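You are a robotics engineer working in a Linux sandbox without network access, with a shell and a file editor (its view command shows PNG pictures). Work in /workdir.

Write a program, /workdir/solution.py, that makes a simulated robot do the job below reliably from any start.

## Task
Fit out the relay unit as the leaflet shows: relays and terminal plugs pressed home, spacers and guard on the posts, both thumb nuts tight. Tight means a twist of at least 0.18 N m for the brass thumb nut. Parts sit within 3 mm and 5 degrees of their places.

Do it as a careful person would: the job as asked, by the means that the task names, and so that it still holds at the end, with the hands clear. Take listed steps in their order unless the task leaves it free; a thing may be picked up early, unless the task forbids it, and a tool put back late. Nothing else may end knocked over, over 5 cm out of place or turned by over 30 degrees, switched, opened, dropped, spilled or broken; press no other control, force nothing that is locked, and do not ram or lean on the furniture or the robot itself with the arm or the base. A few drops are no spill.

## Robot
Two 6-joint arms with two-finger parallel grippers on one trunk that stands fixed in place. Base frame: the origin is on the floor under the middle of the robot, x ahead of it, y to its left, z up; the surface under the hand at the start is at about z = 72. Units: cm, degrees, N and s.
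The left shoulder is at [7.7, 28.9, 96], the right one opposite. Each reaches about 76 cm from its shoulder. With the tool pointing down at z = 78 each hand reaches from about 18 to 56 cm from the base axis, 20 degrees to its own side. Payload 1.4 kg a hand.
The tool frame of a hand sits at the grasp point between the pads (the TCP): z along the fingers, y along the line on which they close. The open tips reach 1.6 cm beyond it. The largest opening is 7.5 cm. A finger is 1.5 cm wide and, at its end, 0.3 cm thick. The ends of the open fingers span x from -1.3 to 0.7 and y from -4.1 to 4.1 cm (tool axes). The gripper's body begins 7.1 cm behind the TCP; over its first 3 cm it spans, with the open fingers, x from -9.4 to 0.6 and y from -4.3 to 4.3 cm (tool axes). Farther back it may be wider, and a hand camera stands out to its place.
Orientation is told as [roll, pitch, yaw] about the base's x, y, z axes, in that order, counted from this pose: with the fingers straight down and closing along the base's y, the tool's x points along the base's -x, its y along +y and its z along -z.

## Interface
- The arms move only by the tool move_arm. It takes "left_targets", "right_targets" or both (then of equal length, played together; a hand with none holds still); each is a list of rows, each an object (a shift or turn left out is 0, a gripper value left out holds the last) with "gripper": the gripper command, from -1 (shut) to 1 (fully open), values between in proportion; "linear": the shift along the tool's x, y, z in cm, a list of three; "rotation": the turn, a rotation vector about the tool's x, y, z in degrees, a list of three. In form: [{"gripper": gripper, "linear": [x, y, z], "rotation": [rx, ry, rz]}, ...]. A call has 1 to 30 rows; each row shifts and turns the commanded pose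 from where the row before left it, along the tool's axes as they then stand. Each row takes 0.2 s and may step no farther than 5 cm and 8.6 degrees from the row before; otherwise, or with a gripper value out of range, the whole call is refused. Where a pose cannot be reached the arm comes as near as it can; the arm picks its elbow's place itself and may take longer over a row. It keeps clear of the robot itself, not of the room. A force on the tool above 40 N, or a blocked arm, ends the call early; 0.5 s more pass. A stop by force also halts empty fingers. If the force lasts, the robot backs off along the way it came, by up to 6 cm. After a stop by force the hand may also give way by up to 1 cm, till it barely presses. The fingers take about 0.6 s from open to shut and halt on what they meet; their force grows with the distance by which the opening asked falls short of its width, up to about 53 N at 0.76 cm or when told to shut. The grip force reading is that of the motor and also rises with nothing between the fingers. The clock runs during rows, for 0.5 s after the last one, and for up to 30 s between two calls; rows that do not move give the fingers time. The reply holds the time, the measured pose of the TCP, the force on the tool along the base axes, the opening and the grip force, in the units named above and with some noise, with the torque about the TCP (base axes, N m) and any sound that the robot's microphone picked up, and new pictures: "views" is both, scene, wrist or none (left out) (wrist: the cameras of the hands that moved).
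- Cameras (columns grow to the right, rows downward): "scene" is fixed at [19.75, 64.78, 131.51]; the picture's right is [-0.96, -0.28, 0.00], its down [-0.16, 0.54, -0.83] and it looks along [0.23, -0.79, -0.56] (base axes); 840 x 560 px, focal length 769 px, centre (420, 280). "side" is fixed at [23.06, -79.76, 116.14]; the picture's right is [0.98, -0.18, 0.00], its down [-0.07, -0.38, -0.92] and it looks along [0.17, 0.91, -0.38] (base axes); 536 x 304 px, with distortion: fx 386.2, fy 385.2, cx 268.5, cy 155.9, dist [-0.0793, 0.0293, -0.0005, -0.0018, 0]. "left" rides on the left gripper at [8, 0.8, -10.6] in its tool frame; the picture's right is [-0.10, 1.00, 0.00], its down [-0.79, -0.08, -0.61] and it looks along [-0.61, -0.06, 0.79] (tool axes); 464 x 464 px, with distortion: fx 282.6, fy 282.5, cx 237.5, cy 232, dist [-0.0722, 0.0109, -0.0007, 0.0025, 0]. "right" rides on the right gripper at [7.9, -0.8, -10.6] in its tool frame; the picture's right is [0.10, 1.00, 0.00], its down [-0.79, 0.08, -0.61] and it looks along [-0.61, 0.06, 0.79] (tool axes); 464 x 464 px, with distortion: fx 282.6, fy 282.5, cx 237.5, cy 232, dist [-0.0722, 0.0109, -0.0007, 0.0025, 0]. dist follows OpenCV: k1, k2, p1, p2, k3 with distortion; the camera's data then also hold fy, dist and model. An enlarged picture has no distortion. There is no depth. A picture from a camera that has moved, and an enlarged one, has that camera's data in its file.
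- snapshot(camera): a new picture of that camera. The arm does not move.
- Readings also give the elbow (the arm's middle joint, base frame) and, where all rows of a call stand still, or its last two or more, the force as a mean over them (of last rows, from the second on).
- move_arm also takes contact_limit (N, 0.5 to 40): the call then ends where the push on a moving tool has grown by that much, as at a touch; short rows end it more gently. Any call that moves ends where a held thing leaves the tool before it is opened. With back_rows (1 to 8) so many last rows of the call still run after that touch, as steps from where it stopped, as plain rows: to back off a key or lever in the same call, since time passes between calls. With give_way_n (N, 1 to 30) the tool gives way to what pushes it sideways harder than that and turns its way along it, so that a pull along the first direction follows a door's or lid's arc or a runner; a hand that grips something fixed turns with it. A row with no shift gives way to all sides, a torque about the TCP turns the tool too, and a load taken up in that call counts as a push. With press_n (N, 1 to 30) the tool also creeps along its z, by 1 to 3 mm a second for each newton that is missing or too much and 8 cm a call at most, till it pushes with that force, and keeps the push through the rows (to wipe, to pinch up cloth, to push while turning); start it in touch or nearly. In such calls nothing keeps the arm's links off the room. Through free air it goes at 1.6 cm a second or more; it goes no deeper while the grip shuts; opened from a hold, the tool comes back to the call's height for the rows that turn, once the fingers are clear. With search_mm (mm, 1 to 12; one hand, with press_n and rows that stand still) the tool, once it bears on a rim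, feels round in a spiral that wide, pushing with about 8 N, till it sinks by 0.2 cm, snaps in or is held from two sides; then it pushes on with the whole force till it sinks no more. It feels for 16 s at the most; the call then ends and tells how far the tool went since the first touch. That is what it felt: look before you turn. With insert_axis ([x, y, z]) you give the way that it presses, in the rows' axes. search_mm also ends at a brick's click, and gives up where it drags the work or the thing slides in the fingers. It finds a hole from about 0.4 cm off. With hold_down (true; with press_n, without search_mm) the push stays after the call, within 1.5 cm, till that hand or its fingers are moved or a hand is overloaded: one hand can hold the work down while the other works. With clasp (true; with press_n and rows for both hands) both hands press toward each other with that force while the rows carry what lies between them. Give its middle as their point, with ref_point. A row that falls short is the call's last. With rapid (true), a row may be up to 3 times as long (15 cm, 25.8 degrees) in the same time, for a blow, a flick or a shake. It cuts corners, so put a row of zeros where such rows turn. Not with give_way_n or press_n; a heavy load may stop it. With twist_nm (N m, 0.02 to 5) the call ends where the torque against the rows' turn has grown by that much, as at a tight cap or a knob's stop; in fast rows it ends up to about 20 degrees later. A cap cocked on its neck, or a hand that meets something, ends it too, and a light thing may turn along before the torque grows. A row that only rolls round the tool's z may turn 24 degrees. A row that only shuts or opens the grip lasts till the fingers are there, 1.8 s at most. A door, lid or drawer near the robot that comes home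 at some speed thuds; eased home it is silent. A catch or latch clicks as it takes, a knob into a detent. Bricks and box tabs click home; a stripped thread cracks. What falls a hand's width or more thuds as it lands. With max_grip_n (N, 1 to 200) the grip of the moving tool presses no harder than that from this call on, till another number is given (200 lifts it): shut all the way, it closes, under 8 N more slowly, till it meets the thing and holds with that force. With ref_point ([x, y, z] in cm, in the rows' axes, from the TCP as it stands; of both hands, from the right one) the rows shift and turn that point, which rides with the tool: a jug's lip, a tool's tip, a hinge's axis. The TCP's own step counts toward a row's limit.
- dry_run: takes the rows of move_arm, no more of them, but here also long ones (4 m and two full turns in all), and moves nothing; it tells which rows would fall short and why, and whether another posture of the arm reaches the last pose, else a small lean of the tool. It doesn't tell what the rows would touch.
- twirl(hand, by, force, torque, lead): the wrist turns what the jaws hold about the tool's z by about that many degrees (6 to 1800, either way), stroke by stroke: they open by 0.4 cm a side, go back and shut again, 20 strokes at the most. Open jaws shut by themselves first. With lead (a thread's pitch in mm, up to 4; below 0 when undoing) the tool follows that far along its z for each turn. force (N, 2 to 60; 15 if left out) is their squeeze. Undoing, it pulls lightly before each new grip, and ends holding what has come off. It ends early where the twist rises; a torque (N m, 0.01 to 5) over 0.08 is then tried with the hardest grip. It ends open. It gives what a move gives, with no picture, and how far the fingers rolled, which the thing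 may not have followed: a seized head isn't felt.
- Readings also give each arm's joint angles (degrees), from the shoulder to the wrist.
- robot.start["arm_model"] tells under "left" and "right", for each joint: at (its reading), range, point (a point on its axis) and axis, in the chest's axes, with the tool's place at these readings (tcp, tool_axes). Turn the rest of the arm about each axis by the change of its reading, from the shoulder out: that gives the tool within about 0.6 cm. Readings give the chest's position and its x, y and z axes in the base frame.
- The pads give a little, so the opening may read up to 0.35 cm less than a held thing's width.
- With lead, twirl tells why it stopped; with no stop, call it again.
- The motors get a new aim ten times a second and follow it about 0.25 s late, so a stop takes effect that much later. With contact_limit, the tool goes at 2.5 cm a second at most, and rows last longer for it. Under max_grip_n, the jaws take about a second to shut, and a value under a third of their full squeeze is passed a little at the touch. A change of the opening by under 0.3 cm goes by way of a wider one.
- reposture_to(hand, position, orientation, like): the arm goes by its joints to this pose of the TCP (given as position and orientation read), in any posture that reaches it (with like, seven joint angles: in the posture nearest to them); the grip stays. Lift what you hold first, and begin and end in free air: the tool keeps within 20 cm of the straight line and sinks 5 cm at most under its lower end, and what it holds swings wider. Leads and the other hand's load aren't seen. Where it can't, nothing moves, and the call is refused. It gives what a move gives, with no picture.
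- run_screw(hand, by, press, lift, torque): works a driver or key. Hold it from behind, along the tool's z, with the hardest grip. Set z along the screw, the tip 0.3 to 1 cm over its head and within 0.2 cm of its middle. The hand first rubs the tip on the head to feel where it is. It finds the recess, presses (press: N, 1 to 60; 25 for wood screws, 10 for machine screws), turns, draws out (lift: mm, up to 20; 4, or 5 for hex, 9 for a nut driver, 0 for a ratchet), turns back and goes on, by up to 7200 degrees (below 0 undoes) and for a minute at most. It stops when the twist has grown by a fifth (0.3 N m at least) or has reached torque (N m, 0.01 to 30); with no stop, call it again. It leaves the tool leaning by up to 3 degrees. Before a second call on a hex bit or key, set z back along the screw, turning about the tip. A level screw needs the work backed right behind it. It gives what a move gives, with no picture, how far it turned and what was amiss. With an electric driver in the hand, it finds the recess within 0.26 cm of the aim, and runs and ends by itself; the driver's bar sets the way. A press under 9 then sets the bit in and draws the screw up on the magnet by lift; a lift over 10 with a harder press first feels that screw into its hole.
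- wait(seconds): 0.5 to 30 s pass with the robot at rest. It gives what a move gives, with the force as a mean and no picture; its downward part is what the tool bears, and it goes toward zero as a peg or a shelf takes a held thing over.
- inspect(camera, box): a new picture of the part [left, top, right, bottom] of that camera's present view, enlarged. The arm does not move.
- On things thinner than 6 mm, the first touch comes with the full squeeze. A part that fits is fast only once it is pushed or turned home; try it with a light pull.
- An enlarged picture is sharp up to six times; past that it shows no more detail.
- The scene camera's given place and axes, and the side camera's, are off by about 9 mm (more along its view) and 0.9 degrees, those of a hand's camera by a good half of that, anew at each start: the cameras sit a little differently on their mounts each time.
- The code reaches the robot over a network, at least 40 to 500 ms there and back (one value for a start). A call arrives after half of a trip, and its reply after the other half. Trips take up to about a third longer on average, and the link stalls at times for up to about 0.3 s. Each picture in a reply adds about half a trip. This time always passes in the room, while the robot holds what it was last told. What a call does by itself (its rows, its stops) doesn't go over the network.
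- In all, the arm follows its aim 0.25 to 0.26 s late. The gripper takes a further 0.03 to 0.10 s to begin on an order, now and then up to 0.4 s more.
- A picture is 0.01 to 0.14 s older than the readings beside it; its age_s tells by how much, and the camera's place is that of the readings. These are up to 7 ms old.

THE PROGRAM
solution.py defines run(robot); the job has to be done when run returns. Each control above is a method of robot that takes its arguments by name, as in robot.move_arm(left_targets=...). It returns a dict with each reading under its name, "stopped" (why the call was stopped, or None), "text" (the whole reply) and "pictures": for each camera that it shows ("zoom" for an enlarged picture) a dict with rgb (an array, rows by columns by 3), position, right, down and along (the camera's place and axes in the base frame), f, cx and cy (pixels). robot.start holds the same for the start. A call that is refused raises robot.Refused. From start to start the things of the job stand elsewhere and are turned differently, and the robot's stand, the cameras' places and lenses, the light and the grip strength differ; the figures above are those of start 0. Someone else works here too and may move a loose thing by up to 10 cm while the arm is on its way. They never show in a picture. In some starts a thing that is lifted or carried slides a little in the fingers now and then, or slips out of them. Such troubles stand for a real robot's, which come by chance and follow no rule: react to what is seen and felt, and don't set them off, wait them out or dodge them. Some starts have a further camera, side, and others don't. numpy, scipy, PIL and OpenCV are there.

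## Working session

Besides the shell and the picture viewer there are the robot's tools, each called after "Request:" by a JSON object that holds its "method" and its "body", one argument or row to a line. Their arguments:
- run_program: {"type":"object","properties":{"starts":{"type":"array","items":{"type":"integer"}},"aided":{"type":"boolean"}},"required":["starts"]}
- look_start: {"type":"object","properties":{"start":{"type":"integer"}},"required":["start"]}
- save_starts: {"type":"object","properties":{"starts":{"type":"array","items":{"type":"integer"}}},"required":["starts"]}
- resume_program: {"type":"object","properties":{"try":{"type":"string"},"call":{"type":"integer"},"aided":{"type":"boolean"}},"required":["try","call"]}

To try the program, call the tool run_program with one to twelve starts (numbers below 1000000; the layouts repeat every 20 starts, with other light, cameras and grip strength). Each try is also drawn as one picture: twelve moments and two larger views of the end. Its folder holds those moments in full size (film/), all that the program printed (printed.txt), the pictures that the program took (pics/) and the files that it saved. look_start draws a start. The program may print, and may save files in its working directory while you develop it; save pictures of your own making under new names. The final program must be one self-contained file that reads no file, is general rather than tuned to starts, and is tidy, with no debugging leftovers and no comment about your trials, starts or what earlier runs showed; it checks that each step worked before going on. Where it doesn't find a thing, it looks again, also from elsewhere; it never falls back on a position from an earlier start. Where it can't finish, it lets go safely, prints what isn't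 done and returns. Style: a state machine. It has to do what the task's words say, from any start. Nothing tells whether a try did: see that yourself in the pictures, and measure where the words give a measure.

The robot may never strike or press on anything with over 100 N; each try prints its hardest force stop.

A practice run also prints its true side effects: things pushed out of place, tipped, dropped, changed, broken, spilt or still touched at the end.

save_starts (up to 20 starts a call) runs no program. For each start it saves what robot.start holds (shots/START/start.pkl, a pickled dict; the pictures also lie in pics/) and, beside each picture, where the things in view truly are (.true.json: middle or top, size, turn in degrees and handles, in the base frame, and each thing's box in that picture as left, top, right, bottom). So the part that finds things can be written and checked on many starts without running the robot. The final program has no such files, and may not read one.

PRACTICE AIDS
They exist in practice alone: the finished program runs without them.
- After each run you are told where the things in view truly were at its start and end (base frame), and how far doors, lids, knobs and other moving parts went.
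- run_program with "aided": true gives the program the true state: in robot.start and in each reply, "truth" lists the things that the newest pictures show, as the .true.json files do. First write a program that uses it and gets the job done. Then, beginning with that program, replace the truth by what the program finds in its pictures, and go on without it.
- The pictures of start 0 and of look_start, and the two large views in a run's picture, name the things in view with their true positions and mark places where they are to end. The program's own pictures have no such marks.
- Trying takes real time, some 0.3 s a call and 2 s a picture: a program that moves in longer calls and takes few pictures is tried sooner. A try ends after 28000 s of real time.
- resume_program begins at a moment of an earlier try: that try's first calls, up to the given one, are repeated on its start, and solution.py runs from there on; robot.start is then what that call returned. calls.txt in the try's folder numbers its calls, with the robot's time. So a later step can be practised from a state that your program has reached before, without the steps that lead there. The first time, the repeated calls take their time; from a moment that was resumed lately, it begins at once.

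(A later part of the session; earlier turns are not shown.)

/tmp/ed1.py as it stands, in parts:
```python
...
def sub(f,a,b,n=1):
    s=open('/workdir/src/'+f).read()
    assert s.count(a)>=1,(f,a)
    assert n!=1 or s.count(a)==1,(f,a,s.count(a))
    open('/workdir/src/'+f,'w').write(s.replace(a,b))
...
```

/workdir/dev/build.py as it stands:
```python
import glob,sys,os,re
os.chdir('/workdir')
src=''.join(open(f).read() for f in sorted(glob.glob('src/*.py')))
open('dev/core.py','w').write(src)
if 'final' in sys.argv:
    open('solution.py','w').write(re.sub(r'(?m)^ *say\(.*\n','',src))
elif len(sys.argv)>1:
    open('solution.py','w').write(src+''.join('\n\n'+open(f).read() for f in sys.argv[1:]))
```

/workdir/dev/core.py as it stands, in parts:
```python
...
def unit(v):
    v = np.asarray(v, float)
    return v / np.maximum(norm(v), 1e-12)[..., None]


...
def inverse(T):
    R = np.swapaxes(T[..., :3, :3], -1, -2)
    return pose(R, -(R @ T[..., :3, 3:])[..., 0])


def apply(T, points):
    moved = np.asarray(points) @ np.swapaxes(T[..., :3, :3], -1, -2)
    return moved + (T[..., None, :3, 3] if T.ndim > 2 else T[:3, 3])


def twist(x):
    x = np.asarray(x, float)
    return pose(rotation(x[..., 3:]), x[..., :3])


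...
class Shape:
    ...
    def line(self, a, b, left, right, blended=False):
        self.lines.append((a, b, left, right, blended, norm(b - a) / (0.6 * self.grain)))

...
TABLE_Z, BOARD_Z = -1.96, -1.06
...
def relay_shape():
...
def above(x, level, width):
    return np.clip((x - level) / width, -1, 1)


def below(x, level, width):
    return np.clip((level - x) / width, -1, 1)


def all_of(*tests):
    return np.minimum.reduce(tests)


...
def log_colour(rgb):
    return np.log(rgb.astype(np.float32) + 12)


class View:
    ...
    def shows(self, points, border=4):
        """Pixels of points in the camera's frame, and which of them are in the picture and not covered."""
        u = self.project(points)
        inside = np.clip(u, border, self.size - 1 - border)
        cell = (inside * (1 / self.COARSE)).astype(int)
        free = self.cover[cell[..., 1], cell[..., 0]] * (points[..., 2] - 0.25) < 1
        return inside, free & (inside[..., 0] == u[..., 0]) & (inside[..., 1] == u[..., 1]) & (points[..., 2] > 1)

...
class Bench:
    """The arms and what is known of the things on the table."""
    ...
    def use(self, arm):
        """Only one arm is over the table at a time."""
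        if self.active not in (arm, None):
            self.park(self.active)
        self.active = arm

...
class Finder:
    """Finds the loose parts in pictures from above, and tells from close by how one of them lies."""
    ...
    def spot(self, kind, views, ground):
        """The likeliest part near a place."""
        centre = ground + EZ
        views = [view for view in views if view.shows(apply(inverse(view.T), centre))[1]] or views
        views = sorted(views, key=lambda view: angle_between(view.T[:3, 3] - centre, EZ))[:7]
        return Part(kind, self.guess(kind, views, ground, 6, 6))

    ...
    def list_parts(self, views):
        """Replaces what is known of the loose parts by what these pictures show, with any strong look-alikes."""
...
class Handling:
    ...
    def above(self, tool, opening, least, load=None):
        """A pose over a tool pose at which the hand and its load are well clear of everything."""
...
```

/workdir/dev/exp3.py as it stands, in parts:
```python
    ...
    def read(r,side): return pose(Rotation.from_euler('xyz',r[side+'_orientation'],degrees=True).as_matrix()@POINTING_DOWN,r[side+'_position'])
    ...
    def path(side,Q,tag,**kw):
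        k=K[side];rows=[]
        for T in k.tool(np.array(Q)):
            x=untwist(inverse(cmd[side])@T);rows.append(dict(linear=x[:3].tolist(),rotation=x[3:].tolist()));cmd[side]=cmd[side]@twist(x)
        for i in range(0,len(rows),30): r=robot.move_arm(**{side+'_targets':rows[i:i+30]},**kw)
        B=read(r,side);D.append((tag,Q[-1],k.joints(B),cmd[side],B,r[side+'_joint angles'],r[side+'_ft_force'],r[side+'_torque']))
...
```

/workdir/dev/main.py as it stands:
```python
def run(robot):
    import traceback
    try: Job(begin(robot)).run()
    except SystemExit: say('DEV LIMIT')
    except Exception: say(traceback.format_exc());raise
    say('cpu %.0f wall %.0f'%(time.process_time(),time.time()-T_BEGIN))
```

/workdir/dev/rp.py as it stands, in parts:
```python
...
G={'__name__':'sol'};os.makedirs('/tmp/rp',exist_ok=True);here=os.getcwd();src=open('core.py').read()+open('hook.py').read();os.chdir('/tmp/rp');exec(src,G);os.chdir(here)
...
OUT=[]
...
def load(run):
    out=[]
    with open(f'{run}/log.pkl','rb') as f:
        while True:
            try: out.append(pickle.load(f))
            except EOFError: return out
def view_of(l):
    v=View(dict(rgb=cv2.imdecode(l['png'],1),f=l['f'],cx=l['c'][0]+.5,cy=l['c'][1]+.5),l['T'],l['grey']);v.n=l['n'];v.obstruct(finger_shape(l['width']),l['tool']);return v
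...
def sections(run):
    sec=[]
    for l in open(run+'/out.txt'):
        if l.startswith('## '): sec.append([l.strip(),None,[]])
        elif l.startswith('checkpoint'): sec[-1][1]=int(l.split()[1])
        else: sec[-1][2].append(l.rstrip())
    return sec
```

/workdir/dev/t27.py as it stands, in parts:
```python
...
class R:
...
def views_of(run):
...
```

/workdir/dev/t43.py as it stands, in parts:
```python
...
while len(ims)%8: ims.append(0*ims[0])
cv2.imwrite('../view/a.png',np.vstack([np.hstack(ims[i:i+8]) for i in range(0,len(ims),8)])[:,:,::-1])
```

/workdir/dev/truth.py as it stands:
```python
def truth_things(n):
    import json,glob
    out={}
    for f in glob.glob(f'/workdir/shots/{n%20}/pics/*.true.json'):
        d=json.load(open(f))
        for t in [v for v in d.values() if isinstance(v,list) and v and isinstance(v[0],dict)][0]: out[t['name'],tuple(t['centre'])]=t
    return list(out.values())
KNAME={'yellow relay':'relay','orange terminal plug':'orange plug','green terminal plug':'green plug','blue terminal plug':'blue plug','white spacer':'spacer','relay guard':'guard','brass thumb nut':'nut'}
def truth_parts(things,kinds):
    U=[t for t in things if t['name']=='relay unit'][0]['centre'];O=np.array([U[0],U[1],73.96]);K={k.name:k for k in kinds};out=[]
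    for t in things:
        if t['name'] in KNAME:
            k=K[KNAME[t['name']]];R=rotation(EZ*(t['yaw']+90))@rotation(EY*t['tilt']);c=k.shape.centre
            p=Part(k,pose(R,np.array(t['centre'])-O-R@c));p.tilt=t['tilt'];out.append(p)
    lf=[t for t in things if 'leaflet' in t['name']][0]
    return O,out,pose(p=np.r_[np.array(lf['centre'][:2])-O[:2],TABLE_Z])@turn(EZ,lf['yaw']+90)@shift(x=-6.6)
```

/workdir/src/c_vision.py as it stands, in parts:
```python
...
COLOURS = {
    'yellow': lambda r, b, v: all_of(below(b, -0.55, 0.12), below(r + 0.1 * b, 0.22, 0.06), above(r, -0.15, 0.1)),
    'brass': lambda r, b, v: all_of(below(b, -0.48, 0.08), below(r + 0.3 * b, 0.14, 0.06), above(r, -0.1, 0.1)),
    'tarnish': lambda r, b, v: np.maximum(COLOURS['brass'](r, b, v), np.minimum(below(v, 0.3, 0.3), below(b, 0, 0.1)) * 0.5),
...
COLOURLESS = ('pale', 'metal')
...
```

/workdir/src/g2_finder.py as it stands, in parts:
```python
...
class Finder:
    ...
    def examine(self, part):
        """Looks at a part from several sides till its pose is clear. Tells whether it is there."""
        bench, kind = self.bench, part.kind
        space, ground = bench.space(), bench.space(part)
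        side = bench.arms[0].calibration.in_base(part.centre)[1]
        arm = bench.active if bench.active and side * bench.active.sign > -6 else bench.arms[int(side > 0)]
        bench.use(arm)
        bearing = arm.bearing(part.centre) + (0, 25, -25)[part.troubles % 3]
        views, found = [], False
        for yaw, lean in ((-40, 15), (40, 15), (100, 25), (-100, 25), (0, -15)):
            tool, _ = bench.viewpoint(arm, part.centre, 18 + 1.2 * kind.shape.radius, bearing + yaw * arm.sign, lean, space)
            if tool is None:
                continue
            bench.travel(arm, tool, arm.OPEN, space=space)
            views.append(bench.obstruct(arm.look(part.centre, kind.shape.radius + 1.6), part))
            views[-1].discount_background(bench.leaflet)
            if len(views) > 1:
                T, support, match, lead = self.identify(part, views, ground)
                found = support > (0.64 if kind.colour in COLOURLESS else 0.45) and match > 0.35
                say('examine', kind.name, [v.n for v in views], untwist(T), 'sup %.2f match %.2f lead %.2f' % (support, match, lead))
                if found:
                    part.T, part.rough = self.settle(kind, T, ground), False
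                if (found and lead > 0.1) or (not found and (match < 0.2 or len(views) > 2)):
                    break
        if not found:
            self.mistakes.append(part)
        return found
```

View /workdir/view/a.png

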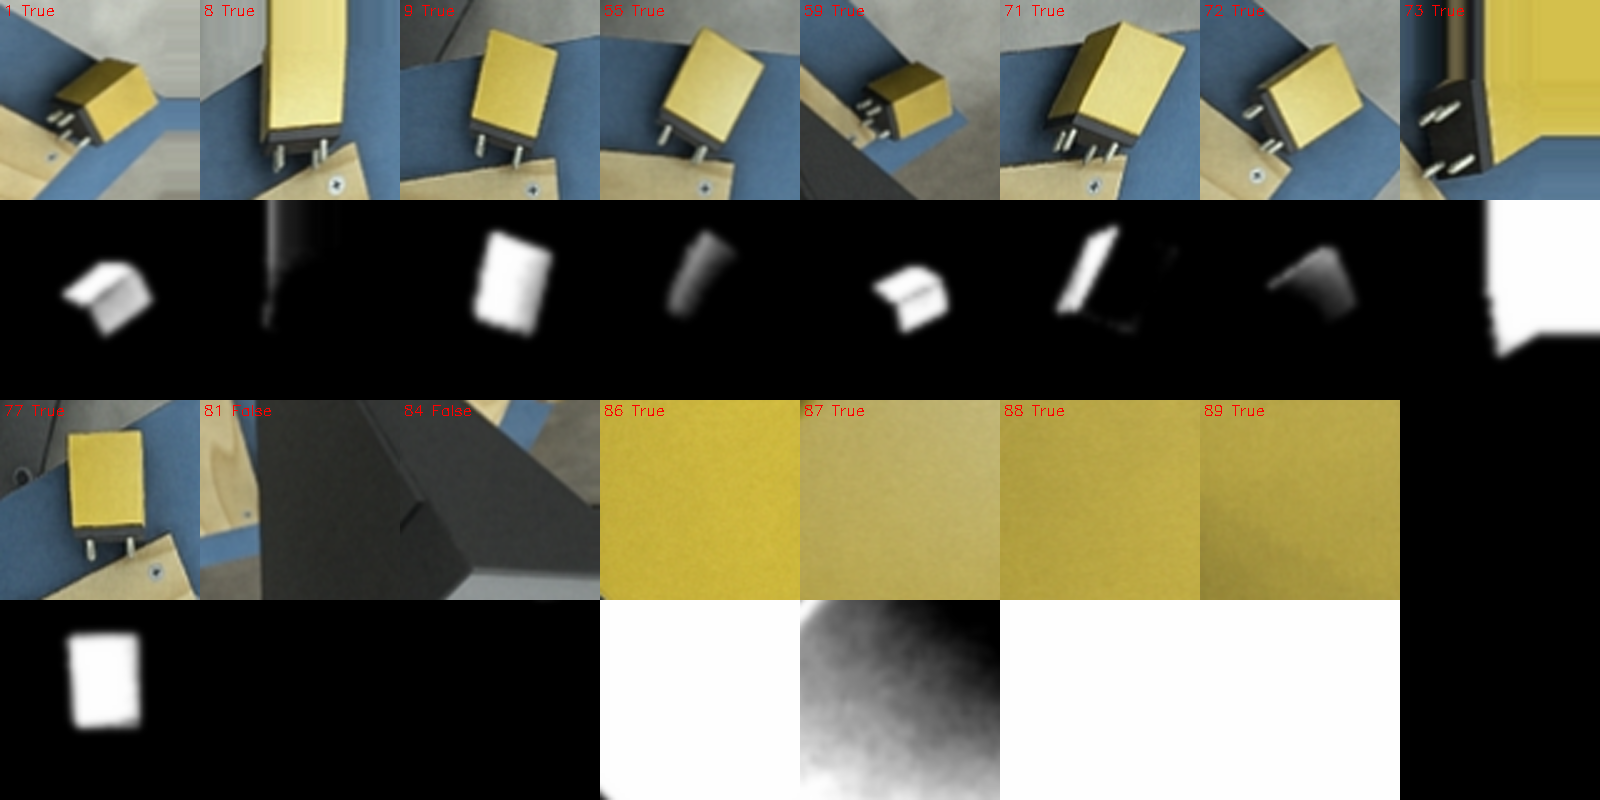

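```bash
cd /workdir/dev; cat > t44.py <<'E'
exec(open('rp.py').read())
import matplotlib;matplotlib.use('Agg');import matplotlib.pyplot as plt
E
python3 -c "import matplotlib" 2>&1; cat > t44.py <<'E'
exec(open('rp.py').read())
# colours of relay faces (from fitted poses in examine) and of the board
out=[]
for run in sorted(glob.glob('../runs/037_*')+glob.glob('../runs/031_*')):
    if not os.path.exists(run+'/log.pkl'): continue
    P={l['n']:l for l in load(run) if l['kind']=='pic'};txt=open(run+'/out.txt').read()
    Y=[];W=[];sh=relay_shape();yi=list(sh.colours).index('yellow')
    def col(v,pts):
        u,seen=v.shows(apply(inverse(v.T),pts));u=u[seen].astype(int)
        c=log_colour(cv2.blur(v.rgb,(3,3)))[u[:,1],u[:,0]]-v.grey
        return np.c_[c[:,0]-c[:,1],c[:,2]-c[:,1],c.max(1)]
    for m in re.finditer(r'examine relay \[(.*?)\] \[(.*?)\] sup (\S+)',txt):
        if float(m.group(3))<.8: continue
        T=twist(list(map(float,m.group(2).split())))
        for n in map(int,m.group(1).split(',')):
            v=view_of(P[n]);p=apply(T,sh.spot);nn=sh.spot_normal@T[:3,:3].T
            k=((nn*unit(v.T[:3,3]-p)).sum(1)>.3)&(sh.spot_colour==yi)&(sh.spot[:,2]>.8)&(sh.spot[:,2]<3)&((abs(sh.spot[:,0])<1)|(abs(sh.spot[:,1])<.7))
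            Y.append(col(v,p[k]))
    g=np.stack(np.meshgrid(np.arange(-16,6,.5),np.arange(-24,19,.5),BOARD_Z),-1).reshape(-1,3)
    g=g[(abs(g[:,0])>7)|(abs(g[:,1])>11)]
    for n in sorted(P)[-40:]:
        if P[n]['point'] is None: W.append(col(view_of(P[n]),g))
    if Y and W: out.append((run[-3:],np.concatenate(Y),np.concatenate(W)))
pickle.dump(out,open('/tmp/yw.pkl','wb'))
ims=[]
for name,Y,W in out:
    im=np.full((300,260,3),255,np.uint8)
    def px(a): return np.clip(np.c_[(a[:,0]+.15)*400,-a[:,1]*200+20],0,(259,299)).astype(int)
    for a,c in((W[::3],(200,120,0)),(Y,(0,0,255))):
        p=px(a);im[p[:,1],p[:,0]]=c
    cv2.line(im,(0,130),(260,130),(0,0,0));cv2.line(im,(60,0),(60,300),(0,0,0));cv2.putText(im,name,(200,15),0,.5,(0,0,0));ims.append(im)
while len(ims)%6: ims.append(0*ims[0])
cv2.imwrite('../view/a.png',np.vstack([np.hstack(ims[i:i+6]) for i in range(0,len(ims),6)]))
E
python3 t44.py
```

```text
Traceback (most recent call last):
  File "<string>", line 1, in <module>
    import matplotlib
ModuleNotFoundError: No module named 'matplotlib'
```

View /workdir/view/a.png

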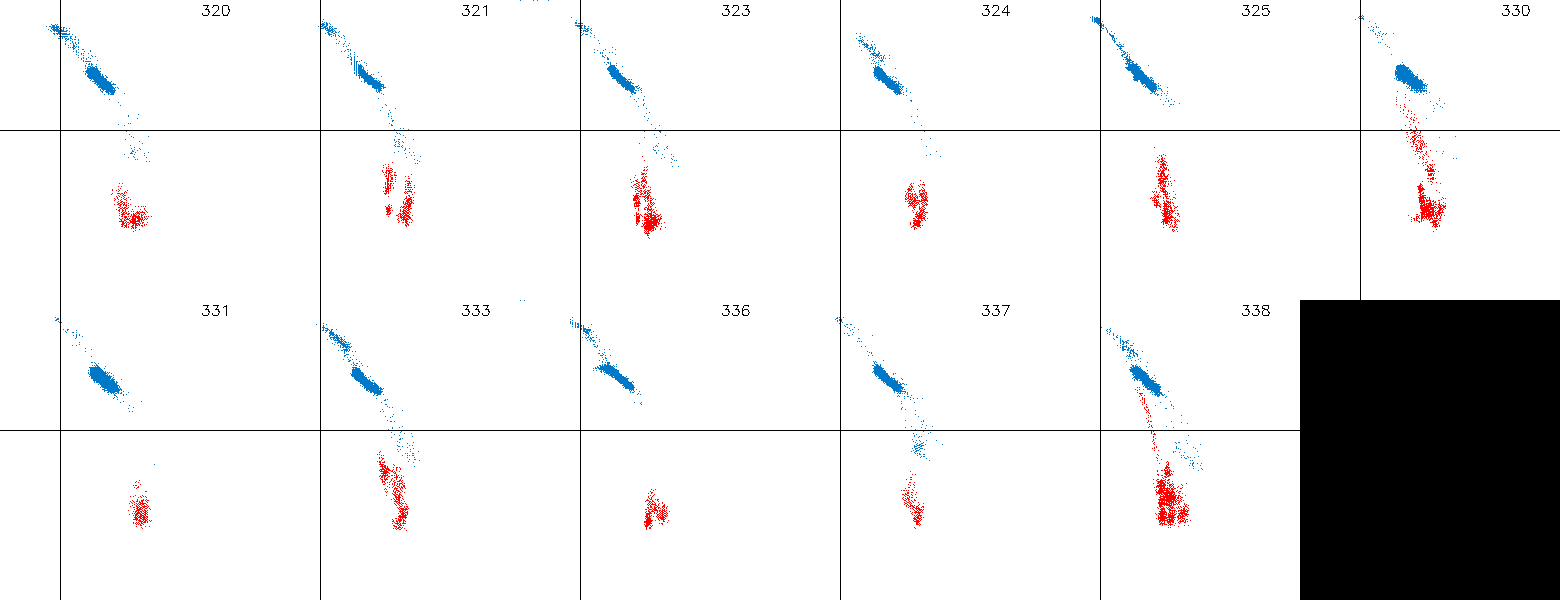

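```bash
cd /workdir/dev; ls ../runs/*/log.pkl | wc -l; ls ../runs/*/log.pkl | sed 's/.*runs.//; s/.log.pkl//' | tr '\n' ' '; cat t27.py
```

```text
42
006_start19 006_start7 008_start19 009_start6 010_start100 010_start101 010_start103 010_start104 010_start105 010_start107 010_start108 010_start109 010_start110 010_start111 010_start112 010_start114 011_start0 011_start2 012_start19 012_start2 013_start13 013_start2 014_start3 014_start5 014_start6 015_start5 016_start5 020_start3 034_start313 036_start313 037_start320 037_start321 037_start323 037_start324 037_start325 037_start328 037_start330 037_start331 037_start333 037_start336 037_start337 037_start338 "offline: first listing from the calibration pictures"
from rp import *
import numpy as np,cv2
exec(open('truth.py').read())
class R:
    start=pickle.load(open('/workdir/shots/1/start.pkl','rb'))
def views_of(run):
    V=[];n=[l for l in open(run+'/out.txt')]
    last=max(int(l.split()[1]) for l in n[:[i for i,l in enumerate(n) if l.startswith('leaflet')][0]] if l.startswith('pic '))
    with open(f'{run}/log.pkl','rb') as f:
        while True:
            l=pickle.load(f)
            if l['kind']=='pic':
                if l['n']>last: break
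                V.append(view_of(l))
            if l['kind']=='unit': V[-1].T=l['camera']
    return V
runs=[r for g in sys.argv[1].split(',') for r in sorted(glob.glob('../runs/'+g)) if os.path.exists(r+'/out.txt') and 'leaflet [' in open(r+'/out.txt').read()]
for run in runs:
    n=int(re.search(r'start(\d+)',run).group(1));b=Bench(R());V=views_of(run)
    O,parts,L=truth_parts(truth_things(n),b.kinds);OUT.clear();t=time.process_time()
    b.find_leaflet(V);s='%s L%s %s cpu %.1f'%(run[8:],(untwist(b.leaflet)-untwist(L))[[0,1,5]],OUT[-1][-19:],time.process_time()-t)
    if len(sys.argv)>2:
        Finder(b).list_parts(V);left=list(b.parts);bad=[]
        for p in parts:
            c=[q for q in left if q.kind is p.kind]
            q=min(c,key=lambda q:norm(q.centre-p.centre),default=None)
            d=norm(q.centre-p.centre) if q else 99
            if d<5: left.remove(q)
            if d>0.9: bad.append('%s %s'%(p.kind.name,'MISSED' if d>5 else q.centre-p.centre))
        s+=' | off: '+', '.join(bad)+' | extra: '+', '.join('%s %s'%(q.kind.name,q.centre.round(0)) for q in left)+' cpu %.1f'%(time.process_time()-t)
    print(s,OUT[0] if os.environ.get("V") else "",flush=True)
```

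```bash
cd /workdir; python3 dev/build.py; cd dev; cat > t45.py <<'E'
exec(open('t27.py').read().split('runs=[')[0])
old=G['COLOURS']['yellow']
new=lambda r,b,v: all_of(below(b+1.5*r,-0.26,0.1),below(b,-0.3,0.1),below(r+0.1*b,0.22,0.06),above(r,-0.15,0.1))
for run in sorted(glob.glob('../runs/037_*')+glob.glob('../runs/010_*')):
    if not os.path.exists(run+'/log.pkl') or 'leaflet [' not in open(run+'/out.txt').read(): continue
    n=int(re.search(r'start(\d+)',run).group(1));row=[]
    for test in (old,new):
        G['COLOURS']['yellow']=test;b=Bench(R());V=views_of(run);b.leaflet=truth_parts(truth_things(n),b.kinds)[2];OUT.clear()
        b.kinds=b.kinds[:1];Finder(b).list_parts(V)
        row.append(' '.join('%.2f'%x for x in sorted(map(float,re.findall(r'(\S+) \[',OUT[0])),reverse=True)))
    print(n,' || '.join(row),flush=True)
E
python3 t45.py
```

```text
320 0.50 0.41 0.29 -0.18 -0.31 || 0.52 0.48 0.40 -0.01 -0.10
321 0.41 0.39 0.33 -0.23 -0.35 || 0.43 0.42 0.42 -0.24 -0.35
323 0.46 0.45 0.40 0.04 -0.28 || 0.52 0.50 0.49 0.11 0.02
324 0.57 0.42 0.41 0.41 -0.18 -0.44 || 0.59 0.45 0.44 0.14 -0.29
325 0.61 0.51 0.24 -0.06 -0.29 || 0.69 0.59 0.26 -0.01 -0.21
330 0.63 0.48 0.37 -0.10 -0.15 || 0.65 0.49 0.42 0.02 -0.06
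331 0.64 0.49 0.37 -0.17 -0.27 || 0.68 0.50 0.43 -0.08 -0.23
333 0.58 0.38 0.31 -0.31 -0.32 || 0.62 0.44 0.38 -0.01 -0.20
336 0.60 0.53 0.36 -0.01 -0.03 -0.11 || 0.63 0.62 0.40 -0.04 -0.07 -0.08
337 0.60 0.36 0.36 -0.15 -0.36 || 0.62 0.40 0.36 -0.17 -0.34
338 0.36 0.20 -0.03 -0.05 -0.35 || 0.39 0.32 0.27 0.27 -0.02 -0.26
```

```bash
cd /workdir; python3 - <<'E'
exec(open('/tmp/ed1.py').read())
sub('c_vision.py',"""    'yellow': lambda r, b, v: all_of(below(b, -0.55, 0.12), below(r + 0.1 * b, 0.22, 0.06), above(r, -0.15, 0.1)),
""","""    'yellow': lambda r, b, v: all_of(below(b + 1.5 * r, -0.26, 0.1), below(b, -0.3, 0.1), below(r + 0.1 * b, 0.22, 0.06),
                                     above(r, -0.15, 0.1)),
""")
sub('g2_finder.py',"""                found = support > (0.64 if kind.colour in COLOURLESS else 0.45) and match > 0.35
""","""                found = support > (0.64 if kind.colour in COLOURLESS else 0.45) + 0.3 * (match < 0.35) and match > 0.2
""")
E
python3 dev/build.py dev/hook.py dev/main.py
```

```text
(no output)
```

Request:
{"method": "run_program", "body": {
  "starts": [328,342,346,347,349,352,354,355,359,358,351,348]
}}

```text
start 328: the program ran to its end; ended at 2071 s after 1209 calls; force stops 0; side effects: none; picture: runs/038_start328/film.png
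truly, at the start (base frame, cm): white spacer middle [48.2, -15.1, 75.3], turned -171.0 degrees; white spacer middle [45.7, 21.0, 74.4], turned -17.0 degrees; relay guard middle [42.5, -17.3, 74.6], turned -89.0 degrees; yellow relay middle [55.1, 14.1, 75.0], turned 41.0 degrees; yellow relay middle [41.3, -4.5, 75.0], turned -40.0 degrees; yellow relay middle [45.2, 7.2, 75.0], turned 6.0 degrees; orange terminal plug middle [42.6, 1.1, 73.9], turned -84.0 degrees; green terminal plug middle [53.7, -26.2, 73.6], turned 141.0 degrees; blue terminal plug middle [34.1, -12.6, 72.7], turned 86.0 degrees; brass thumb nut middle [61.4, -16.6, 72.8], turned 44.0 degrees; brass thumb nut middle [38.2, 13.8, 73.5], turned -67.0 degrees; relay unit middle [53.7, -0.3, 76.7], turned -90.0 degrees; relay unit leaflet middle [72.6, -3.0, 86.5], turned -90.0 degrees
truly, at the end (base frame, cm): white spacer middle [55.3, -7.2, 76.5], turned -136.0 degrees; white spacer middle [55.5, 6.4, 76.5], turned -73.0 degrees; relay guard middle [55.4, -0.3, 78.8], turned -91.0 degrees; yellow relay middle [55.4, 3.3, 76.5], turned -90.0 degrees; yellow relay middle [55.4, -0.4, 76.5], turned -90.0 degrees; yellow relay middle [55.3, -4.1, 76.5], turned -90.0 degrees; orange terminal plug middle [50.7, 4.7, 75.1], turned -91.0 degrees; green terminal plug middle [50.7, 0.2, 75.1], turned -91.0 degrees; blue terminal plug middle [50.6, -4.9, 75.1], turned -91.0 degrees; brass thumb nut middle [55.3, -7.2, 80.0], turned 22.0 degrees; brass thumb nut middle [55.4, 6.4, 80.0], turned -69.0 degrees
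The relay unit is fitted out.

start 342: the program ran to its end; ended at 1708 s after 988 calls; force stops 0; side effects: none; picture: runs/038_start342/film.png
truly, at the start (base frame, cm): white spacer middle [34.9, 5.1, 75.3], turned 121.0 degrees; white spacer middle [38.0, 11.5, 75.3], turned -117.0 degrees; relay guard middle [32.8, -16.1, 74.3], turned -92.0 degrees; yellow relay middle [33.9, 0.6, 75.0], turned 132.0 degrees; yellow relay middle [41.9, 7.5, 75.0], turned 68.0 degrees; yellow relay middle [27.3, 9.1, 75.0], turned 95.0 degrees; orange terminal plug middle [46.3, 7.6, 73.9], turned 108.0 degrees; green terminal plug middle [33.2, 12.0, 73.9], turned 16.0 degrees; blue terminal plug middle [25.2, -19.1, 73.0], turned -94.0 degrees; brass thumb nut middle [59.2, -30.6, 72.6], turned 12.0 degrees; brass thumb nut middle [27.5, -0.6, 73.5], turned -134.0 degrees; relay unit middle [43.7, -5.3, 76.7], turned -90.0 degrees; relay unit leaflet middle [62.0, -4.6, 86.5], turned -89.0 degrees
truly, at the end (base frame, cm): white spacer middle [45.7, 1.6, 76.5], turned 159.0 degrees; white spacer middle [45.4, -12.0, 76.5], turned -71.0 degrees; relay guard middle [45.6, -5.2, 78.8], turned -91.0 degrees; yellow relay middle [45.5, -5.1, 76.5], turned -91.0 degrees; yellow relay middle [45.6, -1.4, 76.5], turned -91.0 degrees; yellow relay middle [45.5, -8.8, 76.5], turned -91.0 degrees; orange terminal plug middle [40.9, 0.0, 75.1], turned -91.0 degrees; green terminal plug middle [40.8, -4.5, 75.1], turned -92.0 degrees; blue terminal plug middle [40.7, -9.6, 75.1], turned -91.0 degrees; brass thumb nut middle [45.7, 1.6, 80.0], turned -38.0 degrees; brass thumb nut middle [45.4, -11.9, 80.0], turned 159.0 degrees
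The relay unit is fitted out.

start 346: the program ran to its end; ended at 1846 s after 1019 calls; force stops 0; side effects: none; picture: runs/038_start346/film.png
truly, at the start (base frame, cm): white spacer middle [55.4, 10.0, 75.3], turned 168.0 degrees; white spacer middle [45.6, 5.2, 75.3], turned -131.0 degrees; relay guard middle [43.0, -19.2, 74.6], turned -96.0 degrees; yellow relay middle [63.3, 10.1, 73.3], turned 92.0 degrees; yellow relay middle [45.2, 9.8, 75.0], turned 115.0 degrees; yellow relay middle [55.6, -29.4, 75.0], turned -103.0 degrees; orange terminal plug middle [45.8, 17.6, 73.0], turned -35.0 degrees; green terminal plug middle [40.3, 6.5, 73.9], turned -17.0 degrees; blue terminal plug middle [53.6, -23.8, 73.9], turned -52.0 degrees; brass thumb nut middle [37.9, -1.8, 73.5], turned -166.0 degrees; brass thumb nut middle [36.7, -10.3, 73.5], turned 132.0 degrees; relay unit middle [53.7, -5.3, 76.7], turned -90.0 degrees; relay unit leaflet middle [72.5, -10.4, 86.5], turned -90.0 degrees
truly, at the end (base frame, cm): white spacer middle [55.8, 1.5, 76.5], turned -171.0 degrees; white spacer middle [54.6, -12.0, 76.5], turned -137.0 degrees; relay guard middle [55.2, -5.3, 78.8], turned 85.0 degrees; yellow relay middle [54.8, -8.9, 76.5], turned -95.0 degrees; yellow relay middle [55.1, -5.3, 76.5], turned -95.0 degrees; yellow relay middle [55.5, -1.6, 76.5], turned -95.0 degrees; orange terminal plug middle [50.9, 0.1, 75.1], turned -95.0 degrees; green terminal plug middle [50.5, -4.3, 75.1], turned -95.0 degrees; blue terminal plug middle [50.1, -9.4, 75.1], turned -94.0 degrees; brass thumb nut middle [54.6, -12.0, 80.0], turned 135.0 degrees; brass thumb nut middle [55.8, 1.5, 80.0], turned -31.0 degrees
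The relay unit is fitted out.

start 347: the program ran to its end; ended at 1599 s after 971 calls; force stops 0; side effects: none; picture: runs/038_start347/film.png
truly, at the start (base frame, cm): white spacer middle [51.7, -19.9, 74.4], turned -43.0 degrees; white spacer middle [43.4, -19.0, 75.3], turned -143.0 degrees; relay guard middle [32.5, -19.0, 74.6], turned -103.0 degrees; yellow relay middle [47.5, 13.4, 75.0], turned 108.0 degrees; yellow relay middle [34.9, 5.3, 75.0], turned 174.0 degrees; yellow relay middle [38.2, 18.1, 73.3], turned 23.0 degrees; orange terminal plug middle [33.3, -6.0, 73.9], turned 136.0 degrees; green terminal plug middle [24.3, -4.1, 72.7], turned 117.0 degrees; blue terminal plug middle [42.5, 8.1, 73.9], turned -174.0 degrees; brass thumb nut middle [37.9, -33.4, 72.6], turned -78.0 degrees; brass thumb nut middle [52.3, -7.4, 72.6], turned 0.0 degrees; relay unit middle [43.7, -5.3, 76.7], turned -90.0 degrees; relay unit leaflet middle [61.9, -7.8, 86.5], turned -90.0 degrees
truly, at the end (base frame, cm): white spacer middle [45.3, -12.2, 76.5], turned 45.0 degrees; white spacer middle [45.6, 1.5, 76.5], turned -65.0 degrees; relay guard middle [45.5, -5.3, 78.8], turned -91.0 degrees; yellow relay middle [45.5, -1.6, 76.5], turned -91.0 degrees; yellow relay middle [45.4, -5.3, 76.5], turned -91.0 degrees; yellow relay middle [45.3, -9.0, 76.5], turned -91.0 degrees; orange terminal plug middle [40.8, -0.2, 75.1], turned -92.0 degrees; green terminal plug middle [40.7, -4.7, 75.1], turned -92.0 degrees; blue terminal plug middle [40.7, -9.8, 75.1], turned -91.0 degrees; brass thumb nut middle [45.3, -12.1, 80.0], turned -90.0 degrees; brass thumb nut middle [45.6, 1.5, 80.0], turned 13.0 degrees
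The relay unit is fitted out.

start 349: the program ran to its end; ended at 1647 s after 1040 calls; force stops 0; side effects: none; picture: runs/038_start349/film.png
truly, at the start (base frame, cm): white spacer middle [30.2, -4.5, 74.4], turned -147.0 degrees; white spacer middle [35.0, 0.0, 75.3], turned 37.0 degrees; relay guard middle [36.8, -12.3, 74.6], turned -87.0 degrees; yellow relay middle [47.9, 26.3, 74.1], turned 177.0 degrees; yellow relay middle [34.9, 16.1, 75.0], turned -67.0 degrees; yellow relay middle [57.8, 20.8, 73.3], turned 117.0 degrees; orange terminal plug middle [44.5, -8.6, 73.9], turned -94.0 degrees; green terminal plug middle [52.5, 26.6, 72.7], turned -177.0 degrees; blue terminal plug middle [43.8, 20.3, 73.9], turned -64.0 degrees; brass thumb nut middle [28.8, 4.2, 72.6], turned -63.0 degrees; brass thumb nut middle [49.5, -23.4, 72.6], turned -168.0 degrees; relay unit middle [48.7, 4.7, 76.7], turned -90.0 degrees
truly, at the end (base frame, cm): white spacer middle [50.4, -2.1, 76.5], turned -136.0 degrees; white spacer middle [50.6, 11.5, 76.5], turned 42.0 degrees; relay guard middle [50.5, 4.6, 78.8], turned -91.0 degrees; yellow relay middle [50.4, 1.0, 76.5], turned -91.0 degrees; yellow relay middle [50.5, 4.7, 76.5], turned -91.0 degrees; yellow relay middle [50.5, 8.4, 76.5], turned -91.0 degrees; orange terminal plug middle [45.9, 9.8, 75.2], turned -91.0 degrees; green terminal plug middle [45.8, 5.3, 75.1], turned -91.0 degrees; blue terminal plug middle [45.7, 0.2, 75.1], turned -90.0 degrees; brass thumb nut middle [50.6, 11.5, 80.0], turned -62.0 degrees; brass thumb nut middle [50.4, -2.1, 80.0], turned 162.0 degrees
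The relay unit is fitted out.

start 352: the program ran to its end; ended at 1551 s after 1009 calls; force stops 0; side effects: none; picture: runs/038_start352/film.png
truly, at the start (base frame, cm): white spacer middle [37.5, 5.6, 75.3], turned 132.0 degrees; white spacer middle [30.6, 17.8, 74.4], turned -117.0 degrees; relay guard middle [40.0, -14.9, 74.2], turned -90.0 degrees; yellow relay middle [48.8, -13.9, 75.0], turned 155.0 degrees; yellow relay middle [48.2, 15.1, 75.0], turned -66.0 degrees; yellow relay middle [54.5, 15.0, 75.0], turned 97.0 degrees; orange terminal plug middle [29.5, -12.9, 73.0], turned 19.0 degrees; green terminal plug middle [51.2, -22.0, 73.9], turned 114.0 degrees; blue terminal plug middle [54.2, -17.2, 73.9], turned -157.0 degrees; brass thumb nut middle [30.4, 5.0, 72.8], turned 60.0 degrees; brass thumb nut middle [46.3, -28.1, 72.6], turned -150.0 degrees; relay unit middle [48.7, -0.3, 76.7], turned -90.0 degrees; relay unit leaflet middle [67.5, -5.9, 86.5], turned -91.0 degrees
truly, at the end (base frame, cm): white spacer middle [50.4, -7.1, 76.5], turned 165.0 degrees; white spacer middle [50.5, 6.5, 76.5], turned -124.0 degrees; relay guard middle [50.5, -0.3, 78.8], turned -91.0 degrees; yellow relay middle [50.4, -0.3, 76.5], turned -91.0 degrees; yellow relay middle [50.5, 3.4, 76.5], turned -91.0 degrees; yellow relay middle [50.4, -4.0, 76.5], turned -91.0 degrees; orange terminal plug middle [45.8, 4.8, 75.1], turned -91.0 degrees; green terminal plug middle [45.8, 0.3, 75.1], turned -91.0 degrees; blue terminal plug middle [45.7, -4.8, 75.1], turned -91.0 degrees; brass thumb nut middle [50.6, 6.5, 80.0], turned -36.0 degrees; brass thumb nut middle [50.3, -7.1, 80.0], turned -83.0 degrees
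The relay unit is fitted out.

start 354: the program ran to its end; ended at 1686 s after 891 calls; force stops 0; side effects: none; picture: runs/038_start354/film.png
truly, at the start (base frame, cm): white spacer middle [52.3, 5.2, 75.3], turned 54.0 degrees; white spacer middle [43.7, 5.3, 75.3], turned 140.0 degrees; relay guard middle [41.9, -27.1, 74.6], turned -93.0 degrees; yellow relay middle [35.6, 12.0, 74.1], turned -155.0 degrees; yellow relay middle [44.0, 12.4, 74.1], turned -168.0 degrees; yellow relay middle [42.8, -2.7, 75.0], turned -121.0 degrees; orange terminal plug middle [34.8, 1.5, 73.0], turned -66.0 degrees; green terminal plug middle [53.4, -38.6, 73.0], turned -96.0 degrees; blue terminal plug middle [42.0, -15.0, 73.9], turned -117.0 degrees; brass thumb nut middle [35.2, -20.3, 72.6], turned 112.0 degrees; brass thumb nut middle [56.3, -30.8, 73.5], turned 162.0 degrees; relay unit middle [53.7, -10.3, 76.7], turned -90.0 degrees; relay unit leaflet middle [70.8, -14.5, 86.5], turned -87.0 degrees
truly, at the end (base frame, cm): white spacer middle [55.5, -17.0, 76.5], turned 108.0 degrees; white spacer middle [55.4, -3.4, 76.5], turned 79.0 degrees; relay guard middle [55.5, -10.3, 78.8], turned -90.0 degrees; yellow relay middle [55.4, -13.9, 76.5], turned -90.0 degrees; yellow relay middle [55.4, -6.5, 76.5], turned -90.0 degrees; yellow relay middle [55.4, -10.2, 76.5], turned -90.0 degrees; orange terminal plug middle [50.7, -5.2, 75.1], turned -89.0 degrees; green terminal plug middle [50.7, -9.7, 75.1], turned -90.0 degrees; blue terminal plug middle [50.7, -14.8, 75.1], turned -90.0 degrees; brass thumb nut middle [55.4, -3.4, 80.0], turned 106.0 degrees; brass thumb nut middle [55.4, -17.0, 80.0], turned 130.0 degrees
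The relay unit is fitted out.

start 355: the program ran to its end; ended at 1867 s after 1013 calls; force stops 0; side effects: none; picture: runs/038_start355/film.png
truly, at the start (base frame, cm): white spacer middle [25.6, 1.0, 74.4], turned 29.0 degrees; white spacer middle [37.4, -23.1, 75.3], turned -65.0 degrees; relay guard middle [32.4, -24.3, 74.6], turned -85.0 degrees; yellow relay middle [31.5, -10.7, 75.0], turned -81.0 degrees; yellow relay middle [24.0, -15.0, 73.0], turned 174.0 degrees; yellow relay middle [33.0, -2.8, 75.0], turned -58.0 degrees; orange terminal plug middle [43.3, -23.3, 73.9], turned -84.0 degrees; green terminal plug middle [38.6, 4.5, 73.9], turned 85.0 degrees; blue terminal plug middle [31.3, 4.5, 73.9], turned 144.0 degrees; brass thumb nut middle [42.9, -36.3, 72.8], turned -91.0 degrees; brass thumb nut middle [39.4, -27.2, 73.5], turned 93.0 degrees; relay unit middle [43.7, -10.3, 76.7], turned -90.0 degrees; relay unit leaflet middle [58.7, -17.9, 86.5], turned -88.0 degrees
truly, at the end (base frame, cm): white spacer middle [45.4, -3.4, 76.5], turned 18.0 degrees; white spacer middle [45.2, -17.0, 76.5], turned -44.0 degrees; relay guard middle [45.3, -10.1, 78.8], turned -91.0 degrees; yellow relay middle [45.3, -10.2, 76.5], turned -90.0 degrees; yellow relay middle [45.3, -13.9, 76.5], turned -90.0 degrees; yellow relay middle [45.3, -6.5, 76.5], turned -90.0 degrees; orange terminal plug middle [40.6, -5.2, 75.1], turned -90.0 degrees; green terminal plug middle [40.6, -9.7, 75.2], turned -90.0 degrees; blue terminal plug middle [40.6, -14.8, 75.2], turned -90.0 degrees; brass thumb nut middle [45.3, -3.4, 80.0], turned -1.0 degrees; brass thumb nut middle [45.3, -17.0, 80.0], turned 81.0 degrees; relay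 unit leaflet middle [58.7, -17.9, 86.5], turned -88.0 degrees
The relay unit is fitted out.

start 359: the program ran to its end; ended at 1573 s after 923 calls; force stops 0; side effects: none; picture: runs/038_start359/film.png
truly, at the start (base frame, cm): white spacer middle [36.2, 15.4, 75.3], turned -13.0 degrees; white spacer middle [51.4, 10.2, 74.4], turned 104.0 degrees; relay guard middle [32.3, -13.9, 74.6], turned -91.0 degrees; yellow relay middle [30.6, 22.7, 73.3], turned -6.0 degrees; yellow relay middle [33.9, 10.2, 75.0], turned 63.0 degrees; yellow relay middle [50.0, 21.5, 74.1], turned -9.0 degrees; orange terminal plug middle [43.7, 13.5, 73.9], turned -153.0 degrees; green terminal plug middle [45.8, -26.2, 73.6], turned -102.0 degrees; blue terminal plug middle [34.1, -2.2, 73.9], turned 14.0 degrees; brass thumb nut middle [39.9, -25.1, 73.5], turned 137.0 degrees; brass thumb nut middle [43.4, -18.7, 73.5], turned -5.0 degrees; relay unit middle [43.7, -0.3, 76.7], turned -90.0 degrees; relay unit leaflet middle [60.8, 0.3, 86.5], turned -90.0 degrees
truly, at the end (base frame, cm): white spacer middle [45.4, -7.1, 76.5], turned 26.0 degrees; white spacer middle [45.6, 6.5, 76.5], turned 17.0 degrees; relay guard middle [45.5, -0.2, 78.8], turned -91.0 degrees; yellow relay middle [45.5, 3.4, 76.5], turned -91.0 degrees; yellow relay middle [45.5, -0.3, 76.5], turned -91.0 degrees; yellow relay middle [45.4, -4.0, 76.5], turned -91.0 degrees; orange terminal plug middle [40.8, 4.8, 75.1], turned -91.0 degrees; green terminal plug middle [40.8, 0.3, 75.1], turned -91.0 degrees; blue terminal plug middle [40.7, -4.8, 75.1], turned -91.0 degrees; brass thumb nut middle [45.6, 6.5, 80.0], turned 92.0 degrees; brass thumb nut middle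 [45.4, -7.1, 80.0], turned -39.0 degrees
The relay unit is fitted out.

start 358: the program ran to its end; ended at 1962 s after 987 calls; force stops 0; side effects: none; picture: runs/038_start358/film.png
truly, at the start (base frame, cm): white spacer middle [23.6, -1.5, 74.4], turned -141.0 degrees; white spacer middle [43.1, 20.5, 75.3], turned -154.0 degrees; relay guard middle [33.6, -11.7, 74.6], turned -90.0 degrees; yellow relay middle [52.7, 20.2, 73.3], turned 85.0 degrees; yellow relay middle [38.0, 22.0, 75.0], turned -16.0 degrees; yellow relay middle [24.4, 23.0, 73.4], turned -12.0 degrees; orange terminal plug middle [43.4, -7.9, 73.9], turned -88.0 degrees; green terminal plug middle [32.3, 8.5, 73.9], turned -178.0 degrees; blue terminal plug middle [43.0, -22.3, 73.0], turned 34.0 degrees; brass thumb nut middle [25.3, 6.6, 73.2], turned 83.0 degrees; brass thumb nut middle [36.4, -24.6, 72.6], turned -163.0 degrees; relay unit middle [43.7, 4.7, 76.7], turned -90.0 degrees; relay unit leaflet middle [61.8, 0.9, 86.5], turned -92.0 degrees
truly, at the end (base frame, cm): white spacer middle [45.6, -2.1, 76.5], turned -135.0 degrees; white spacer middle [45.7, 11.5, 76.5], turned 92.0 degrees; relay guard middle [45.7, 4.6, 78.8], turned -90.0 degrees; yellow relay middle [45.6, 4.7, 76.5], turned -90.0 degrees; yellow relay middle [45.6, 1.0, 76.5], turned -90.0 degrees; yellow relay middle [45.6, 8.4, 76.6], turned -90.0 degrees; orange terminal plug middle [40.9, 9.7, 75.1], turned -91.0 degrees; green terminal plug middle [40.9, 5.2, 75.1], turned -90.0 degrees; blue terminal plug middle [40.9, 0.1, 75.1], turned -91.0 degrees; brass thumb nut middle [45.6, -2.1, 80.0], turned -138.0 degrees; brass thumb nut middle [45.6, 11.5, 80.0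], turned 153.0 degrees
The relay unit is fitted out.

start 351: the program ran to its end; ended at 2042 s after 997 calls; force stops 0; side effects: none; picture: runs/038_start351/film.png
truly, at the start (base frame, cm): white spacer middle [58.3, 26.3, 74.4], turned 13.0 degrees; white spacer middle [39.0, -15.8, 75.3], turned 55.0 degrees; relay guard middle [32.5, -12.3, 74.6], turned -89.0 degrees; yellow relay middle [34.5, 1.1, 75.0], turned 51.0 degrees; yellow relay middle [23.8, 0.5, 74.1], turned 177.0 degrees; yellow relay middle [39.0, 18.3, 75.0], turned 45.0 degrees; orange terminal plug middle [43.0, -10.9, 73.9], turned 175.0 degrees; green terminal plug middle [26.8, -19.8, 73.9], turned 137.0 degrees; blue terminal plug middle [25.3, 16.5, 73.5], turned 125.0 degrees; brass thumb nut middle [51.3, -8.7, 73.0], turned 30.0 degrees; brass thumb nut middle [32.9, 10.9, 73.5], turned -131.0 degrees; relay unit middle [43.7, 4.7, 76.7], turned -90.0 degrees; relay unit leaflet middle [61.9, 2.2, 86.5], turned -90.0 degrees
truly, at the end (base frame, cm): white spacer middle [45.6, 11.5, 76.5], turned 29.0 degrees; white spacer middle [45.3, -2.1, 76.5], turned 81.0 degrees; relay guard middle [45.4, 4.7, 78.8], turned -92.0 degrees; yellow relay middle [45.4, 4.7, 76.5], turned -92.0 degrees; yellow relay middle [45.5, 8.4, 76.6], turned -92.0 degrees; yellow relay middle [45.3, 1.0, 76.5], turned -92.0 degrees; orange terminal plug middle [40.9, 9.8, 75.1], turned -91.0 degrees; green terminal plug middle [40.7, 5.3, 75.1], turned -92.0 degrees; blue terminal plug middle [40.6, 0.2, 75.1], turned -91.0 degrees; brass thumb nut middle [45.3, -2.1, 80.0], turned -58.0 degrees; brass thumb nut middle [45.6, 11.5, 80.0], turned -160.0 degrees
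The relay unit is fitted out.

start 348: the program ran to its end; ended at 1715 s after 1068 calls; force stops 0; side effects: none; picture: runs/038_start348/film.png
truly, at the start (base frame, cm): white spacer middle [48.2, -15.1, 75.3], turned -171.0 degrees; white spacer middle [45.7, 21.0, 74.4], turned -17.0 degrees; relay guard middle [42.5, -17.3, 74.6], turned -89.0 degrees; yellow relay middle [55.1, 14.1, 75.0], turned 41.0 degrees; yellow relay middle [41.3, -4.5, 75.0], turned -40.0 degrees; yellow relay middle [45.2, 7.2, 75.0], turned 6.0 degrees; orange terminal plug middle [42.6, 1.1, 73.9], turned -84.0 degrees; green terminal plug middle [53.7, -26.2, 73.6], turned 141.0 degrees; blue terminal plug middle [34.1, -12.6, 72.7], turned 86.0 degrees; brass thumb nut middle [61.4, -16.6, 72.8], turned 44.0 degrees; brass thumb nut middle [38.2, 13.8, 73.5], turned -67.0 degrees; relay unit middle [53.7, -0.3, 76.7], turned -90.0 degrees; relay unit leaflet middle [72.6, -3.0, 86.5], turned -90.0 degrees
truly, at the end (base frame, cm): white spacer middle [55.2, -7.2, 76.5], turned -150.0 degrees; white spacer middle [55.4, 6.4, 76.5], turned -89.0 degrees; relay guard middle [55.3, -0.4, 78.8], turned -91.0 degrees; yellow relay middle [55.4, 3.3, 76.5], turned -91.0 degrees; yellow relay middle [55.3, -0.4, 76.5], turned -91.0 degrees; yellow relay middle [55.3, -4.1, 76.5], turned -91.0 degrees; orange terminal plug middle [50.7, 4.6, 75.1], turned -91.0 degrees; green terminal plug middle [50.6, 0.1, 75.1], turned -91.0 degrees; blue terminal plug middle [50.5, -5.0, 75.1], turned -91.0 degrees; brass thumb nut middle [55.2, -7.2, 80.0], turned -86.0 degrees; brass thumb nut middle [55.4, 6.4, 80.0], turned -115.0 degrees
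The relay unit is fitted out.
```

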